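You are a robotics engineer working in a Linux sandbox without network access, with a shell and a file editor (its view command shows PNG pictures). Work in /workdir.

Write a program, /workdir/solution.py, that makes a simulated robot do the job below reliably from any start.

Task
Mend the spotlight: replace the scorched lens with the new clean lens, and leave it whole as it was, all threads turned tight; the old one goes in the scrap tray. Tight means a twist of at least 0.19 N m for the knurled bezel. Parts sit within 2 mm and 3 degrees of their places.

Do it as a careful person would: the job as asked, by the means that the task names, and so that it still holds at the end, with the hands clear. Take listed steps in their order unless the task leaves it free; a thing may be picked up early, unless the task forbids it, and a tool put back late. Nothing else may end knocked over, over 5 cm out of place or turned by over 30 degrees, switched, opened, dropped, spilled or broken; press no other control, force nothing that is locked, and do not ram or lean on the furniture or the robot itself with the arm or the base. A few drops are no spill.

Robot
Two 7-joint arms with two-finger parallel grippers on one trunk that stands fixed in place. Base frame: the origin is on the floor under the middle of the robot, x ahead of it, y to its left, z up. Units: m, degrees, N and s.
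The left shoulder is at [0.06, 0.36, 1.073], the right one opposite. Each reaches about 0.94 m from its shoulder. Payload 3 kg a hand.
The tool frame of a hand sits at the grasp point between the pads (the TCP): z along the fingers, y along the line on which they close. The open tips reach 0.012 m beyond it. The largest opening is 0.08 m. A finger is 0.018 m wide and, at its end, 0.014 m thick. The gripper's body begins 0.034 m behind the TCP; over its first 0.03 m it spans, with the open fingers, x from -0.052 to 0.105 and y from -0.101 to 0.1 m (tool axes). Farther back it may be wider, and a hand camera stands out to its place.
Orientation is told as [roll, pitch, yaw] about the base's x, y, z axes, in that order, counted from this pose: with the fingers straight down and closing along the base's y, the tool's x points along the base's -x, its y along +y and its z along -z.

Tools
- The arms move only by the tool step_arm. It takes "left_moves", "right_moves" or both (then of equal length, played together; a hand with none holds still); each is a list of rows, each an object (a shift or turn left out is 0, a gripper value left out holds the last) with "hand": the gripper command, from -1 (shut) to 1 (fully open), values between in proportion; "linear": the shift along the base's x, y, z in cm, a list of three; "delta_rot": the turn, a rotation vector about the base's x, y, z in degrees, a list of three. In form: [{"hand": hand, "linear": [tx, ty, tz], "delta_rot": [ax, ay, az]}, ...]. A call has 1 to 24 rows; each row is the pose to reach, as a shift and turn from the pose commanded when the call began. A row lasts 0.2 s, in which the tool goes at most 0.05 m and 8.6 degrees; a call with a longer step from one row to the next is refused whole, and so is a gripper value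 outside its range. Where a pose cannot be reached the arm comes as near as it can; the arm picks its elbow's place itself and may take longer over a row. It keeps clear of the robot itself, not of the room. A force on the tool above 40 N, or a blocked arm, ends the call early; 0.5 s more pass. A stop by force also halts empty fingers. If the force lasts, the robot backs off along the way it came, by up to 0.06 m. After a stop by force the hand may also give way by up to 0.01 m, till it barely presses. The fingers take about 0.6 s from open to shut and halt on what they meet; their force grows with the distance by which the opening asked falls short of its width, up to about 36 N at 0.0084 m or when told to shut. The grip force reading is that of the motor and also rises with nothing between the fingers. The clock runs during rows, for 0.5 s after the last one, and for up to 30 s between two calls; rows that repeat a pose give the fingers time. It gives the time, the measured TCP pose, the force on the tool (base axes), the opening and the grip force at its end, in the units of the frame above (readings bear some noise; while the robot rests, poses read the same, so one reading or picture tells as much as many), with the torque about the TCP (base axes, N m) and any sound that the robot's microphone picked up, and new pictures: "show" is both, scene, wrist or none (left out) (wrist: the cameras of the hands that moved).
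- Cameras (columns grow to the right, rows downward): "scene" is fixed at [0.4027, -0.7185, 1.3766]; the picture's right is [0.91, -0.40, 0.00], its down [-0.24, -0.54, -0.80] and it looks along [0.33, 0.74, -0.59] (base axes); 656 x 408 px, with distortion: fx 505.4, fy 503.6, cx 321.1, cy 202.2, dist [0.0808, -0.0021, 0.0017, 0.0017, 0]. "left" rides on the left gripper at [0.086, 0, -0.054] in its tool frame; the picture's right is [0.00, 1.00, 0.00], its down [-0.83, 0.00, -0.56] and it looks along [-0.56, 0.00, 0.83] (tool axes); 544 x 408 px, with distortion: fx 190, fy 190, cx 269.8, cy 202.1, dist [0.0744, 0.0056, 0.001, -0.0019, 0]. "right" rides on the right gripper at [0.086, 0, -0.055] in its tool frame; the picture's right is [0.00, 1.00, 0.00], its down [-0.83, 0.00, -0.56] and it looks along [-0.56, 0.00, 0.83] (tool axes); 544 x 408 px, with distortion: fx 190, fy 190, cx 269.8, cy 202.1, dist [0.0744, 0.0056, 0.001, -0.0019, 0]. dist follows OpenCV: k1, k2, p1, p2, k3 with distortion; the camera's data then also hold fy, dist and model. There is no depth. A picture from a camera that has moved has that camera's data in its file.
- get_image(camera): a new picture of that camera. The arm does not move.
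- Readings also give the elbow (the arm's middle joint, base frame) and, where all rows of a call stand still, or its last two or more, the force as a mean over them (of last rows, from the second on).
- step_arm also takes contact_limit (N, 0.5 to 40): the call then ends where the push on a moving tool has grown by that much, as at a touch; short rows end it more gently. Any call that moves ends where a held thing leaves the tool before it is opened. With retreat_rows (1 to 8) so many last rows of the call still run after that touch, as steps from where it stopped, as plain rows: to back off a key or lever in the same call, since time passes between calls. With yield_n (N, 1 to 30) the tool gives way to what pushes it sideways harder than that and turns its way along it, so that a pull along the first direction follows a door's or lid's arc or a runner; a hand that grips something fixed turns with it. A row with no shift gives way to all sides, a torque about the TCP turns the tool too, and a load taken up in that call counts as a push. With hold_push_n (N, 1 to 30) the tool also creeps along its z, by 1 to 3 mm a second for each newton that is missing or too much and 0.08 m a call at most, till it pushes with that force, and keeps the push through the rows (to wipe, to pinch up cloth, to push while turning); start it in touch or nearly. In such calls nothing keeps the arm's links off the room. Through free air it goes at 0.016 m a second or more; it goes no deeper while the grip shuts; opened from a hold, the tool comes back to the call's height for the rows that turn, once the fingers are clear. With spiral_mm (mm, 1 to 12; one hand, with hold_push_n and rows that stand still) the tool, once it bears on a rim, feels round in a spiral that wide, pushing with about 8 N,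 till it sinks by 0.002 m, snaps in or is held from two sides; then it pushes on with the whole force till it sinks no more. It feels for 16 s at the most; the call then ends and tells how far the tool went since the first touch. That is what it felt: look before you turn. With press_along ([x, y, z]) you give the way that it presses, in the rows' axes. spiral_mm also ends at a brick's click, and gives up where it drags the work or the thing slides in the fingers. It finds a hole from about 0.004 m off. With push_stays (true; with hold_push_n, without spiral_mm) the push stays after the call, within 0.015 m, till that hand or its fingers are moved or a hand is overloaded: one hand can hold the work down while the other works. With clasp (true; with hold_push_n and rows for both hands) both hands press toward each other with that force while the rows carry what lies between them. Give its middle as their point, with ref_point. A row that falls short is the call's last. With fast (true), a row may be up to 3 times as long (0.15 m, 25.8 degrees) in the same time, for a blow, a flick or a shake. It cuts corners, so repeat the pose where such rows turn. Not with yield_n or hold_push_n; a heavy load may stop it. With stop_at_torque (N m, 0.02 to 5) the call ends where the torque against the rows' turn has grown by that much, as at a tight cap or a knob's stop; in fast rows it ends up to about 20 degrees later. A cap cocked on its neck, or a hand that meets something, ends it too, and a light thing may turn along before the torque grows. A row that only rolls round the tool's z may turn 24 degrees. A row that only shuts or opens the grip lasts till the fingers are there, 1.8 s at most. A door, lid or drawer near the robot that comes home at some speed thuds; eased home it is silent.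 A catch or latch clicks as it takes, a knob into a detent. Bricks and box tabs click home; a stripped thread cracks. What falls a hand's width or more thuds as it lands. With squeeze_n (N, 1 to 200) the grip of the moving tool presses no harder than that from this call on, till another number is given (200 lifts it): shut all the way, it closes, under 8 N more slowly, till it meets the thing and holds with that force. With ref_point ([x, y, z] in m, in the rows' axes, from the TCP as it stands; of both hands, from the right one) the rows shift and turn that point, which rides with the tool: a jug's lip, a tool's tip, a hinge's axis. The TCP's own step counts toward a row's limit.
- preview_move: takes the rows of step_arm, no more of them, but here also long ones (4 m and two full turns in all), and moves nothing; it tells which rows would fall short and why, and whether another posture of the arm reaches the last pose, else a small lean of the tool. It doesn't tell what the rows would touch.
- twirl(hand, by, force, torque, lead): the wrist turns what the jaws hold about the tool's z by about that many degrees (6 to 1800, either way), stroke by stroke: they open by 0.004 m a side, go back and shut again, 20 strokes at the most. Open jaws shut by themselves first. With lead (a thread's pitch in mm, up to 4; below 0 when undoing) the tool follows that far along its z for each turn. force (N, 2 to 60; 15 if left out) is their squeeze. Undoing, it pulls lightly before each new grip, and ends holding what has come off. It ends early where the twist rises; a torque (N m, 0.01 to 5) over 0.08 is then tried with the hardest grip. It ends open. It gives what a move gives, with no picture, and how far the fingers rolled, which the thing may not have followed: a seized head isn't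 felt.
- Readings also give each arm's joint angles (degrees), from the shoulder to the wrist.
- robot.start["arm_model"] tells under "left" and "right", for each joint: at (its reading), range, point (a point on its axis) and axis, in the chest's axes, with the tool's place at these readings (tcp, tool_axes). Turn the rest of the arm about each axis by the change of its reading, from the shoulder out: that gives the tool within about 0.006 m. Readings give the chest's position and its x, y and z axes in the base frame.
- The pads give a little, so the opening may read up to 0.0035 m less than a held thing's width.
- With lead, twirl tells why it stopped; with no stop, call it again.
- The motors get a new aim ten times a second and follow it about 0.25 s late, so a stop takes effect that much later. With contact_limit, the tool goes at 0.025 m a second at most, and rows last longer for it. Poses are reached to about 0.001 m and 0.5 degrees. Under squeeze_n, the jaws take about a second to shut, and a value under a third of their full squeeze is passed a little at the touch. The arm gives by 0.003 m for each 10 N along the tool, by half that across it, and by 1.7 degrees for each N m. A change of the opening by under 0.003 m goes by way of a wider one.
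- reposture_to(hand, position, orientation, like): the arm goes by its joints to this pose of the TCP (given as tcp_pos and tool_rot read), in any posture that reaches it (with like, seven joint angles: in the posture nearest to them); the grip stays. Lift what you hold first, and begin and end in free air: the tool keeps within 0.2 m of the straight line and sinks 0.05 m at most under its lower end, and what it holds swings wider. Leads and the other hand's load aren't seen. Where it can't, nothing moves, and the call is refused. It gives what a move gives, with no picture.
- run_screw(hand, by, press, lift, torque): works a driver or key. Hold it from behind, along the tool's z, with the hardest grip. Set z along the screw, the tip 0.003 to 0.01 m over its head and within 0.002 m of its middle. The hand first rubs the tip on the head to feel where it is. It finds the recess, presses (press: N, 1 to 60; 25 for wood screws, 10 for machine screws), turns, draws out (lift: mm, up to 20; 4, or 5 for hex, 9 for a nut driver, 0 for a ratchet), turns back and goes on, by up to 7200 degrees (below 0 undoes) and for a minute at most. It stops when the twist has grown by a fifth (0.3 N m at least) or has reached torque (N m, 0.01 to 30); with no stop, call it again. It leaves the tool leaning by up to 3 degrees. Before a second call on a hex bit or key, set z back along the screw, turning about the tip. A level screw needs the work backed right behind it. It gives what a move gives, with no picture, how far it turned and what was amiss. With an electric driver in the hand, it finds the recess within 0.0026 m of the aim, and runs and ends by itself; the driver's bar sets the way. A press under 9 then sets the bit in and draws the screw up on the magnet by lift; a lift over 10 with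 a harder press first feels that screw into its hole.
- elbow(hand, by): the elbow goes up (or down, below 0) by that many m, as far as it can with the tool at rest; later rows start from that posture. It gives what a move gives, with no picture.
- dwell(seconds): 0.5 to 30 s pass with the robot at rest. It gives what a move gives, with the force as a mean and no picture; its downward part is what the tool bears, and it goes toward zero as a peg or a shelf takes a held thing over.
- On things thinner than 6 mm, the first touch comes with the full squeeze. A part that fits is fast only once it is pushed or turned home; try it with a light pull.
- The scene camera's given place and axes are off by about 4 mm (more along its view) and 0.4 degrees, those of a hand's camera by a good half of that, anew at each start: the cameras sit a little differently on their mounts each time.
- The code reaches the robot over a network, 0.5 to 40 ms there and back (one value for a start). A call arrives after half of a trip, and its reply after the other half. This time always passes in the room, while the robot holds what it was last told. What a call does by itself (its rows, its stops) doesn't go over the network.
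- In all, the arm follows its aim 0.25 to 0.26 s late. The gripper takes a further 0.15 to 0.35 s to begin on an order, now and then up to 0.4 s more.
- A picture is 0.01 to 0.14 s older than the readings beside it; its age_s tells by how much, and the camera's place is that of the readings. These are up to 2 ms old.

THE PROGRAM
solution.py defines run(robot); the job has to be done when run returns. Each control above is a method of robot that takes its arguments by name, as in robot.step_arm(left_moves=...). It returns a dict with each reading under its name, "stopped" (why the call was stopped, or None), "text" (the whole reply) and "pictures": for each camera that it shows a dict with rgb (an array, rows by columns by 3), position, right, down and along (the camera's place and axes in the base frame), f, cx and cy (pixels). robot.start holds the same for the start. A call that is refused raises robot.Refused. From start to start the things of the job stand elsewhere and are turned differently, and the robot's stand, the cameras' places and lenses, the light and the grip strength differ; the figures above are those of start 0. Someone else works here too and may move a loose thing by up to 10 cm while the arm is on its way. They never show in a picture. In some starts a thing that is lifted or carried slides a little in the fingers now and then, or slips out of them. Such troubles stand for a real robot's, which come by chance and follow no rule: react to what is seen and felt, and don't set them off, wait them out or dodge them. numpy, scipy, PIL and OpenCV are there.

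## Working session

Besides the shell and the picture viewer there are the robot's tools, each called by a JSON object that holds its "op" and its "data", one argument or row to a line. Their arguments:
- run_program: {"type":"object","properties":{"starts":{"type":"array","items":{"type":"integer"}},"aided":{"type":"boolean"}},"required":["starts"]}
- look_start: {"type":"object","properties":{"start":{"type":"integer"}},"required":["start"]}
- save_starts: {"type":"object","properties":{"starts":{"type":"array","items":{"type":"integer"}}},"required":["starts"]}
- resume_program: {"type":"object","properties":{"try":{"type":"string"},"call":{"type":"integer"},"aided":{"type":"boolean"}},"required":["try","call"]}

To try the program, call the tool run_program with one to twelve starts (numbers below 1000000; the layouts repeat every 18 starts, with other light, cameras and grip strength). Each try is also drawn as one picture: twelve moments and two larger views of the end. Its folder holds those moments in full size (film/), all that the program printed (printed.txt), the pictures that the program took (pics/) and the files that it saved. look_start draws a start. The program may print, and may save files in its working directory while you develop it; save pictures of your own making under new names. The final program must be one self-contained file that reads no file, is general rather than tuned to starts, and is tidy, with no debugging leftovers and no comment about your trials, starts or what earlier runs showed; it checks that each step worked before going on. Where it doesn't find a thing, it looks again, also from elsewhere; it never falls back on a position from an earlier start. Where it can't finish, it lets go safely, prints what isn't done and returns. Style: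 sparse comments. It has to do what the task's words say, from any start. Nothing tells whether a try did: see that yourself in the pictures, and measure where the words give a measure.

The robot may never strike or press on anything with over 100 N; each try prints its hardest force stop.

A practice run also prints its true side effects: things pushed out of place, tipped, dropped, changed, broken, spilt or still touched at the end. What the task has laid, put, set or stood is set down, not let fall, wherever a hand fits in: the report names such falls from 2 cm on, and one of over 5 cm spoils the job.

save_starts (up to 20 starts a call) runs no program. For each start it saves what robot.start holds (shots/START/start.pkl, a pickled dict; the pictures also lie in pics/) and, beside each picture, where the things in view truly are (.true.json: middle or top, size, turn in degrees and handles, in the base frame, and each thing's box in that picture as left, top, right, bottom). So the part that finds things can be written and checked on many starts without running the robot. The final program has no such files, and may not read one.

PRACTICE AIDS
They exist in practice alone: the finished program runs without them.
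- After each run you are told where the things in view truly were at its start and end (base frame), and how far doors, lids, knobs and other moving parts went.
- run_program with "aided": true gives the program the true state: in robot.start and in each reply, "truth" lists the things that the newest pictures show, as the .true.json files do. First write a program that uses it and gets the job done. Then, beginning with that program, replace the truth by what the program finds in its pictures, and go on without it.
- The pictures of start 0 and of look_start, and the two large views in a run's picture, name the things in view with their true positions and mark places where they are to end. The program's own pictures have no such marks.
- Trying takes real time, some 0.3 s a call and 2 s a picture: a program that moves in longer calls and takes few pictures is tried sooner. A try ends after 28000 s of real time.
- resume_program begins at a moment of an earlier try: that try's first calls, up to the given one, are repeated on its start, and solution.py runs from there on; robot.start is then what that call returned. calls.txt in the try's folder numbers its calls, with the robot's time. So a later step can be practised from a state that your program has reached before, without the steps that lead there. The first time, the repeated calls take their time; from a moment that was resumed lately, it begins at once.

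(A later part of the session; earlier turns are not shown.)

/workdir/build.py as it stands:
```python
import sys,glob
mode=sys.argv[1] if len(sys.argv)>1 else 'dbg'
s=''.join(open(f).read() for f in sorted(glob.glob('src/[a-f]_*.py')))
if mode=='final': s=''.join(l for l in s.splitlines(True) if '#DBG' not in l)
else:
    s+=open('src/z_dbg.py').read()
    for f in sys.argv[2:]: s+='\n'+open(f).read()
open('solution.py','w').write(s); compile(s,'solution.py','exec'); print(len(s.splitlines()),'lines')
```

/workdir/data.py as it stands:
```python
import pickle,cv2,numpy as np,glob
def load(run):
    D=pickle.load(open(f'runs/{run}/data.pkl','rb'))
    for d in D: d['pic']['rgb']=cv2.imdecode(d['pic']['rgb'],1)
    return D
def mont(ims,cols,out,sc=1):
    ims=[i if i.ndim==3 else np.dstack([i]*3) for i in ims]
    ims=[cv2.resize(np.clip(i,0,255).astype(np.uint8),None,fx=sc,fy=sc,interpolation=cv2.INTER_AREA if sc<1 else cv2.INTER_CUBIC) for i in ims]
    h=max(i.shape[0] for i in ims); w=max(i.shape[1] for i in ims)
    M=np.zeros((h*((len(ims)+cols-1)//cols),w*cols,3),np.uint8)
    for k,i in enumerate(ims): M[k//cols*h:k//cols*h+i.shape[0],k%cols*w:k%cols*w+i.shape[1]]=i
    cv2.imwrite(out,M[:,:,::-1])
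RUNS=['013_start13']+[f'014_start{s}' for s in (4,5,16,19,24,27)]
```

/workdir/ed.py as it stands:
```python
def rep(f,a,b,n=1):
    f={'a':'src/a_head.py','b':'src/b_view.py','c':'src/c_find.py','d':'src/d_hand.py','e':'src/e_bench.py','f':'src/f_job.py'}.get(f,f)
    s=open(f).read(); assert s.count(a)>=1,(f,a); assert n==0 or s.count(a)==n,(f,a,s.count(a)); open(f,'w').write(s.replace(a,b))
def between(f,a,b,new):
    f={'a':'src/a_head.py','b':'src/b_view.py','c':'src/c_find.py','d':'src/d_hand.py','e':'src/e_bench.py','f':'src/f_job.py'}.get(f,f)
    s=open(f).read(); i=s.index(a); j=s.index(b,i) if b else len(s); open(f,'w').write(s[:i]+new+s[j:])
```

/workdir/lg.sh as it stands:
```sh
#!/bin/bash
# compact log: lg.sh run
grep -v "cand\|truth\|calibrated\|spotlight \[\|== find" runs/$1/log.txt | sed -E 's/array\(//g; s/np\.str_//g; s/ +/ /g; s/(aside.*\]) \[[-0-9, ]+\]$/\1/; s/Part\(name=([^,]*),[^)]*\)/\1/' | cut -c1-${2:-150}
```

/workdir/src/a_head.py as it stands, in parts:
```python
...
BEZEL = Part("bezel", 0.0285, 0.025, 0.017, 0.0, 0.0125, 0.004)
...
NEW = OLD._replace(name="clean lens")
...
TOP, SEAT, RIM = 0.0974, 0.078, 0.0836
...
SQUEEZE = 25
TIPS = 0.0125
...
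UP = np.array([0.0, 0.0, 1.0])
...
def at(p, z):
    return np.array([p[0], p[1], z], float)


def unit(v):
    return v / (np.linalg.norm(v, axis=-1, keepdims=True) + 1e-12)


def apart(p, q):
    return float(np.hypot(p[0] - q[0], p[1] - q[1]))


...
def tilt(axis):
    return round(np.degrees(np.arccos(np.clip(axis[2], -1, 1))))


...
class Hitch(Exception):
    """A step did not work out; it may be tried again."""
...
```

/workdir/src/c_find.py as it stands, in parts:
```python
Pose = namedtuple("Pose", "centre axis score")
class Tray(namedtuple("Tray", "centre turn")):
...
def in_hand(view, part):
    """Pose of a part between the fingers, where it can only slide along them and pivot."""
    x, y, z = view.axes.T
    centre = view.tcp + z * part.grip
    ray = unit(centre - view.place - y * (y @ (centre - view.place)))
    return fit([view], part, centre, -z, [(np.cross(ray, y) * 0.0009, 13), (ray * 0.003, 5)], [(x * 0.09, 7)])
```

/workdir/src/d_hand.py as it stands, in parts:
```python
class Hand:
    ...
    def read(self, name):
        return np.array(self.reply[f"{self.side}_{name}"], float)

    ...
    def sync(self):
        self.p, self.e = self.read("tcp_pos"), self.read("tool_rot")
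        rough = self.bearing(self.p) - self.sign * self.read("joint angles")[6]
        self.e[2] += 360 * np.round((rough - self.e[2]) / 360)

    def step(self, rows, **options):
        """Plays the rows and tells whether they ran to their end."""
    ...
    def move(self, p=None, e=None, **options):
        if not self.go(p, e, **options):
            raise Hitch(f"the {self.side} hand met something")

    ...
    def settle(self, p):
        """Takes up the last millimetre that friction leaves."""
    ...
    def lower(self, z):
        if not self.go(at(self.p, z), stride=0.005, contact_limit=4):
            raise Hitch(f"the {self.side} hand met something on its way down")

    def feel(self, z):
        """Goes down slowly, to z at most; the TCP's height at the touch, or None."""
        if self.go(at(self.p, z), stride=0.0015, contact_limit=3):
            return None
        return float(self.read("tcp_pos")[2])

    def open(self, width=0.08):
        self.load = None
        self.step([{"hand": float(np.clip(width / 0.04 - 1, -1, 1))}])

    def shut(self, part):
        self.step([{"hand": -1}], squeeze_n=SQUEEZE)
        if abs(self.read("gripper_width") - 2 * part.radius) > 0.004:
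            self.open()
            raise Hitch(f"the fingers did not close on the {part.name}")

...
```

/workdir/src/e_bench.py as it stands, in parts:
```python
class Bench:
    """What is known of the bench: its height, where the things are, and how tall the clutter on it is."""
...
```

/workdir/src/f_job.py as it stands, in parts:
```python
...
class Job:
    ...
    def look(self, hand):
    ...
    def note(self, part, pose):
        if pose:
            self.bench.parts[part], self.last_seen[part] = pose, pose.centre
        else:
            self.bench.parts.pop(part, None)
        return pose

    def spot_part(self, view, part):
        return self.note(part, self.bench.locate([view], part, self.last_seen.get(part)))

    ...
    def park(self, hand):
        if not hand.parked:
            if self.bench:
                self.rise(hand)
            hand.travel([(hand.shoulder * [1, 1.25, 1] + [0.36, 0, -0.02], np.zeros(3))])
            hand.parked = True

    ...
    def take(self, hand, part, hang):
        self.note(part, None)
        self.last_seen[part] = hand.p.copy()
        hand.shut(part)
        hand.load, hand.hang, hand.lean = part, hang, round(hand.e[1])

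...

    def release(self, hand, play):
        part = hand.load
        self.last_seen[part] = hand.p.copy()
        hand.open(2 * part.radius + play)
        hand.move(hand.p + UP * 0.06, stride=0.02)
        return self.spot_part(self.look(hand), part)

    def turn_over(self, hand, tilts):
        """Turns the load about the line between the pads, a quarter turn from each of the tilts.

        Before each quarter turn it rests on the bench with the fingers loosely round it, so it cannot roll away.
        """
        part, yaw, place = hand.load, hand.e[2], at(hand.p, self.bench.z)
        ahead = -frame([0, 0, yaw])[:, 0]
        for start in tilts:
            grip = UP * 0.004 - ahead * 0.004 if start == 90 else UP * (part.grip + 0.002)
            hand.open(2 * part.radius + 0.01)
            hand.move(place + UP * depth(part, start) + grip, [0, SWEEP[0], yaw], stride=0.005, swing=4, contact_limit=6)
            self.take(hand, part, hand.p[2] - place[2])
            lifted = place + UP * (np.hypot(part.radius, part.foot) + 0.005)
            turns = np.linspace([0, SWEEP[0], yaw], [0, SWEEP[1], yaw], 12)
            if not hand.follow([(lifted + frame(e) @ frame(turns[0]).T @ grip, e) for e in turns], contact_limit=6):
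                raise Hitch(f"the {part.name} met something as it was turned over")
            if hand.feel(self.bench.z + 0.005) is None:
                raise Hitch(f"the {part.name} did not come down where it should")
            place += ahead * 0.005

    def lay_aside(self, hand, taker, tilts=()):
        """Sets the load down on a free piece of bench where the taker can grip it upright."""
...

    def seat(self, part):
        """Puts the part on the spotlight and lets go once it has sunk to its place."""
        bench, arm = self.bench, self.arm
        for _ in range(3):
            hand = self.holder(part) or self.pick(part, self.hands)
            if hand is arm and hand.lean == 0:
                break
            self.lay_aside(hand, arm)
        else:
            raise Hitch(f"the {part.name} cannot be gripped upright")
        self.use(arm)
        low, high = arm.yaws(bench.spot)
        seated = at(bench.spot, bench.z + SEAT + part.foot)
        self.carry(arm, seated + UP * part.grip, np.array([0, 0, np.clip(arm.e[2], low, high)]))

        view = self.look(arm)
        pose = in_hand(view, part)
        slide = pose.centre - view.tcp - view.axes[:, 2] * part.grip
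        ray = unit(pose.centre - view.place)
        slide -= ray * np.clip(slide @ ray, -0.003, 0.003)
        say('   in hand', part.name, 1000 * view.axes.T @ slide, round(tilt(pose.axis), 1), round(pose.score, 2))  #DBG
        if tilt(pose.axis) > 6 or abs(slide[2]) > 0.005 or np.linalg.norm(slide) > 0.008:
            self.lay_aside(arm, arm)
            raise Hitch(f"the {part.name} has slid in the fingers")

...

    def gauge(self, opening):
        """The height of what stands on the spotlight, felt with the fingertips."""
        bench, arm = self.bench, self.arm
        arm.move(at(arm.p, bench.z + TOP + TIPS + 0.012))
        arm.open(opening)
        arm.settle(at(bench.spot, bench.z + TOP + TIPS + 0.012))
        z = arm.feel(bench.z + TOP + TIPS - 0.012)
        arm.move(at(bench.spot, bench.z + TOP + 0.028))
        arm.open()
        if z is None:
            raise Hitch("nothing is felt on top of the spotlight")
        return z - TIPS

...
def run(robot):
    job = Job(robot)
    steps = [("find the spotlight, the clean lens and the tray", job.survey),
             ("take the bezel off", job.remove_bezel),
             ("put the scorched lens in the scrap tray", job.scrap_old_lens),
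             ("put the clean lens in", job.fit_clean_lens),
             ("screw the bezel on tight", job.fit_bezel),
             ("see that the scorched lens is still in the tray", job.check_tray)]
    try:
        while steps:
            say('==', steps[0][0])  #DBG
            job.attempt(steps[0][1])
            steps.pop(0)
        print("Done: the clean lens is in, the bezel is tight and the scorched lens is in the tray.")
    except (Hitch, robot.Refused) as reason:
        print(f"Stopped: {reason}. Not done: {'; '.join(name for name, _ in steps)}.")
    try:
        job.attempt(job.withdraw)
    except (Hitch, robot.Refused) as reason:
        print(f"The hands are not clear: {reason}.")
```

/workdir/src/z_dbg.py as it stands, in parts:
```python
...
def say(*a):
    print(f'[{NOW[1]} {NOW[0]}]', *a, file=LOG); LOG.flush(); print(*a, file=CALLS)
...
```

```bash
cd /workdir && cp -r src keep/src_v3 && python - <<'EOF'
from ed import *
between('f','    def release(self, hand, play):','    def turn_over','''    def release(self, hand, play):
        """Lets go and looks at where the load lies; if it is not there, it may hang on a pad and is set down anew."""
        part, place = hand.load, hand.p.copy()
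        self.last_seen[part] = place
        for again in range(3):
            if again:
                say('HITCH release again', part.name)  #DBG
                hand.feel(place[2] - 0.001)
                self.take(hand, part, hand.hang)
            hand.open(2 * part.radius + play)
            hand.move(place + UP * 0.045, stride=0.02)
            pose = self.spot_part(self.look(hand), part)
            if pose and apart(pose.centre, place) < 0.03:
                break
        return pose

''')
between('f','''        view = self.look(arm)
        pose = in_hand(view, part)''','    def gauge','''        aim = self.aim(seated)
        clear = 0.012 if part is NEW else 0.024
        arm.settle(at(aim, arm.p[2]))
        arm.lower(aim[2] + clear)
        arm.settle(aim + UP * clear)
        tips_on_rim = bench.z + RIM + TIPS if part is NEW else 0
        z = arm.feel(aim[2] - 0.006)
        for spiral in (0, 4, 7):
            if z is not None and z > max(aim[2], tips_on_rim) + 0.0025:
                if spiral:
                    arm.step([{"linear": [0, 0, 0]}] * 3, hold_push_n=8, spiral_mm=spiral)
                    arm.sync()
                aim, z = self.aim(seated), arm.p[2]
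        say('   seat', part.name, z and round(1000 * (z - aim[2]), 1), 1000 * (arm.p - aim))  #DBG
        if z is None or z > max(aim[2], tips_on_rim) + 0.0025:
            self.lay_aside(arm, arm)
            raise Hitch(f"the {part.name} does not go onto its seat")
        arm.open(2 * part.radius + 0.022)
        self.note(part, Pose(seated, UP, 0))

''')
rep('f','''    def seat(self, part):
''','''    def aim(self, target):
        """Where the TCP must be for the load's middle to be at the target, as the load now sits in the fingers."""
        arm, part = self.arm, self.arm.load
        view = self.look(arm)
        pose = in_hand(view, part)
        slide = pose.centre - view.tcp - view.axes[:, 2] * part.grip
        # The picture tells little about depth; within that doubt, a slide along the fingers is the likeliest.
        ray, x = unit(pose.centre - view.place), view.axes[:, 0]
        slide -= ray * np.clip((slide @ x) / (ray @ x), -0.0035, 0.0035)
        say('   in hand', part.name, 1000 * view.axes.T @ slide, round(tilt(pose.axis), 1), round(pose.score, 2))  #DBG
        if tilt(pose.axis) > 6 or np.linalg.norm(slide) > 0.0085:
            self.lay_aside(arm, arm)
            raise Hitch(f"the {part.name} has slid in the fingers")
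        return target + UP * part.grip - slide

    def seat(self, part):
''')
rep('f','''np.clip(arm.e[2], low, high)]))

        aim''','''np.clip(arm.e[2], low, high)]))
        aim''')
EOF
sed -n '/def aim/,/def gauge/p' src/f_job.py; ./lg.sh 029_start90 150 | sed -n '8,30p'
```

```text
    def aim(self, target):
        """Where the TCP must be for the load's middle to be at the target, as the load now sits in the fingers."""
        arm, part = self.arm, self.arm.load
        view = self.look(arm)
        pose = in_hand(view, part)
        slide = pose.centre - view.tcp - view.axes[:, 2] * part.grip
        # The picture tells little about depth; within that doubt, a slide along the fingers is the likeliest.
        ray, x = unit(pose.centre - view.place), view.axes[:, 0]
        slide -= ray * np.clip((slide @ x) / (ray @ x), -0.0035, 0.0035)
        say('   in hand', part.name, 1000 * view.axes.T @ slide, round(tilt(pose.axis), 1), round(pose.score, 2))  #DBG
        if tilt(pose.axis) > 6 or np.linalg.norm(slide) > 0.0085:
            self.lay_aside(arm, arm)
            raise Hitch(f"the {part.name} has slid in the fingers")
        return target + UP * part.grip - slide

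    def seat(self, part):
        """Puts the part on the spotlight and lets go once it has sunk to its place."""
        bench, arm = self.bench, self.arm
        for _ in range(3):
            hand = self.holder(part) or self.pick(part, self.hands)
            if hand is arm and hand.lean == 0:
                break
            self.lay_aside(hand, arm)
        else:
            raise Hitch(f"the {part.name} cannot be gripped upright")
        self.use(arm)
        low, high = arm.yaws(bench.spot)
        seated = at(bench.spot, bench.z + SEAT + part.foot)
        self.carry(arm, seated + UP * part.grip, np.array([0, 0, np.clip(arm.e[2], low, high)]))
        aim = self.aim(seated)
        clear = 0.012 if part is NEW else 0.024
        arm.settle(at(aim, arm.p[2]))
        arm.lower(aim[2] + clear)
        arm.settle(aim + UP * clear)
        tips_on_rim = bench.z + RIM + TIPS if part is NEW else 0
        z = arm.feel(aim[2] - 0.006)
        for spiral in (0, 4, 7):
            if z is not None and z > max(aim[2], tips_on_rim) + 0.0025:
                if spiral:
                    arm.step([{"linear": [0, 0, 0]}] * 3, hold_push_n=8, spiral_mm=spiral)
                    arm.sync()
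                aim, z = self.aim(seated), arm.p[2]
        say('   seat', part.name, z and round(1000 * (z - aim[2]), 1), 1000 * (arm.p - aim))  #DBG
        if z is None or z > max(aim[2], tips_on_rim) + 0.0025:
            self.lay_aside(arm, arm)
            raise Hitch(f"the {part.name} does not go onto its seat")
        arm.open(2 * part.radius + 0.022)
        self.note(part, Pose(seated, UP, 0))

    def gauge(self, opening):
[103 157.8] aside clean lens 1 [ 0.69 -0.0175 0.7656] [ 0. -12. -1.4584]
[110 170.6] plan clean lens 0 (0, 'right', [ 0.6899, -0.0175, 0.7596]), [ 0. , 0. , -11.4541]))
[126 193.3] HEARD ['heard: thud', 'stopped in row 10 (right hand): the held thing left the tool; the commanded pose is now the measured one']
[126 193.3] HITCH fit_clean_lens slip clean lens [ 0.7648 -0.1097 0.8761]
[129 197.0] leads clean lens [([ 0.6373, -0.0092, 0.7545]), 2.39)]
[135 207.7] inspect clean lens [ 0.636 -0.0059 0.7496] 5 0.74 0.97
[135 207.7] plan clean lens 0 (1, 'right', [ 0.6358, -0.0058, 0.7596]), [ 0. , 0. , 171.6076]))
[151 232.3] in hand clean lens [ 0.0818 -0.0011 0.1041] 1 0.5
[159 245.8] seat clean lens 0.1 [-0.8507 -0.5647 0.0959]
[168 257.8] lens 0.0943 [-0.9354 -0.2606] 0.52
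[168 257.8] == screw the bezel on tight
[168 257.8] plan bezel 0 (1, 'right', [ 0.8008, -0.2247, 0.7564]), [ 0. , 0. , 140.3609]))
[183 277.7] HITCH fit_bezel slip bezel [ 0.7907 -0.1927 0.8351]
[187 285.0] leads bezel [([ 0.8084, -0.2198, 0.7529]), 1.81), ([ 0.9594, -0.2228, 0.7759]), 1.33), ([ 0.9518, -0.0515, 0.7656]), 1.15)]
[193 297.1] inspect bezel [ 0.8048 -0.2185 0.7539] 6 0.59 0.64
[193 297.1] plan bezel 0 (1, 'right', [ 0.8054, -0.2191, 0.7564]), [ 0. , 0. , 140.7128]))
[209 321.4] in hand bezel [0.6982 0.0001 0.9784] 0 0.58
[215 330.2] seat bezel -0.8 [-0.4893 0.0041 -0.7772]
[276 409.4] screwed 1081.8276059764207 -0.2
[276 409.4] == see that the scorched lens is still in the tray
```

```bash
cd /workdir && python - <<'EOF'
from ed import *
rep('d','''        self.step([{"hand": -1}], squeeze_n=SQUEEZE)
        if abs(self.read("gripper_width") - 2 * part.radius) > 0.004:
            self.open()
''','''        opening = self.read("gripper_width")
        self.step([{"hand": -1}], squeeze_n=SQUEEZE)
        if abs(self.read("gripper_width") - 2 * part.radius) > 0.004:
            self.open(opening)
''')
rep('f','''                    if not hand.parked:
                        hand.open()
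''','''                    if not hand.parked:
                        hand.open(2 * part.radius + 0.012)
''')
rep('f','("take the bezel off", ','("take the bezel off and lay it aside", ')
EOF
cat > x_rel.py <<'EOF'
def run(robot):
    job = Job(robot); h = job.hands[1]; h.e[:2] = 0; job.arm = h; job.hands.reverse()
    job.bench = Bench(0.74, np.array([0.765, -0.01])); job.bench.tray = Tray(np.array([0.691, -0.176]), np.radians(-96))
    h.hue = np.array(HUE); h.load, h.hang = BEZEL, 0.0165
    print(job.release(h, 0.016))
EOF
python - <<'EOF'
from data import *
d=[d for d in load('029_start94') if d['cam']=='right'][-1]
open('x_rel.py','a').write(f"HUE={[float(x) for x in d['hue']]}\n")
EOF
python build.py dbg x_rel.py
```

```text
1229 lines
```

{"op": "resume_program", "data": {
  "try": "029_start94",
  "call": 117
}}

```text
start 94: the program ran to its end; ended at 210 s after 9 calls; force stops 0; side effects: none; picture: runs/031_start94/film.png
truly, at the start (base frame, m): clean lens middle [0.878, 0.083, 0.749], turned -73.0 degrees; knurled bezel middle [0.765, -0.01, 0.825], turned -90.0 degrees; scorched lens middle [0.765, -0.01, 0.827], turned -90.0 degrees; scrap top [0.691, -0.176, 0.744], turned -96.0 degrees; yellow plug middle [0.629, -0.302, 0.746], turned -90.0 degrees; red plug middle [0.585, -0.359, 0.746], turned -90.0 degrees; blue plug middle [0.673, -0.314, 0.746], turned -90.0 degrees; glow paint jar middle [0.67, 0.38, 0.767], turned -90.0 degrees; scrap tray middle [0.691, -0.176, 0.752], turned -96.0 degrees; red tape gun middle [0.734, 0.256, 0.769], turned 2.0 degrees; green plug middle [0.717, -0.352, 0.746], turned -90.0 degrees
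truly, at the end (base frame, m): clean lens middle [0.878, 0.083, 0.749], turned -73.0 degrees; knurled bezel middle [0.708, 0.097, 0.753], turned 35.0 degrees; scorched lens middle [0.765, -0.01, 0.827], turned -90.0 degrees; scrap top [0.691, -0.176, 0.744], turned -96.0 degrees; red tape gun middle [0.734, 0.256, 0.769], turned 2.0 degrees; scrap tray middle [0.691, -0.176, 0.752], turned -96.0 degrees; glow paint jar middle [0.67, 0.38, 0.767], turned -90.0 degrees; cobweb pack middle [0.77, 0.38, 0.758], turned -2.0 degrees; marking tape roll middle [0.87, 0.38, 0.752], turned 0.0 degrees; spotlight leaflet middle [1.063, 0.008, 0.873], turned -100.0 degrees; wall kit carton back bottom flap middle [0.626, 0.55, 0.751], turned to 0.0 degrees (shut 90.0, open 0.0); wall kit carton right bottom flap middle [0.63, 0.52, 0.744], turned to -0.0 degrees (shut 90.0, open 0.0); wall kit carton back wall middle [0.715, 0.55, 0.751], turned to 178.0 degrees (shut 90.0, open 0.0); wall kit carton front bottom flap middle [0.626, 0.7, 0.742], turned to 0.0 degrees (shut 90.0, open 0.0)
truly, parts that move: wall kit carton back bottom flap turns from 90 (shut) to 0 (open) degrees: 0 at the start, 0 to 0 on the way, 0 at the end; wall kit carton back wall turns from 90 (shut) to 0 (open) degrees: 178 at the start, 178 to 178 on the way, 178 at the end; wall kit carton front bottom flap turns from 90 (shut) to 0 (open) degrees: 0 at the start, 0 to 0 on the way, 0 at the end; wall kit carton right bottom flap turns from 90 (shut) to 0 (open) degrees: -0 at the start, -0 to -0 on the way, -0 at the end
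Pose(centre=array([0.7077, 0.0975, 0.7525]), axis=array([0., 0., 1.]), score=0.5889664477951538)
```

```bash
cd /workdir && python build.py dbg && rm -rf keep/src_v4 && cp -r src keep/src_v4
```

```text
1222 lines
```

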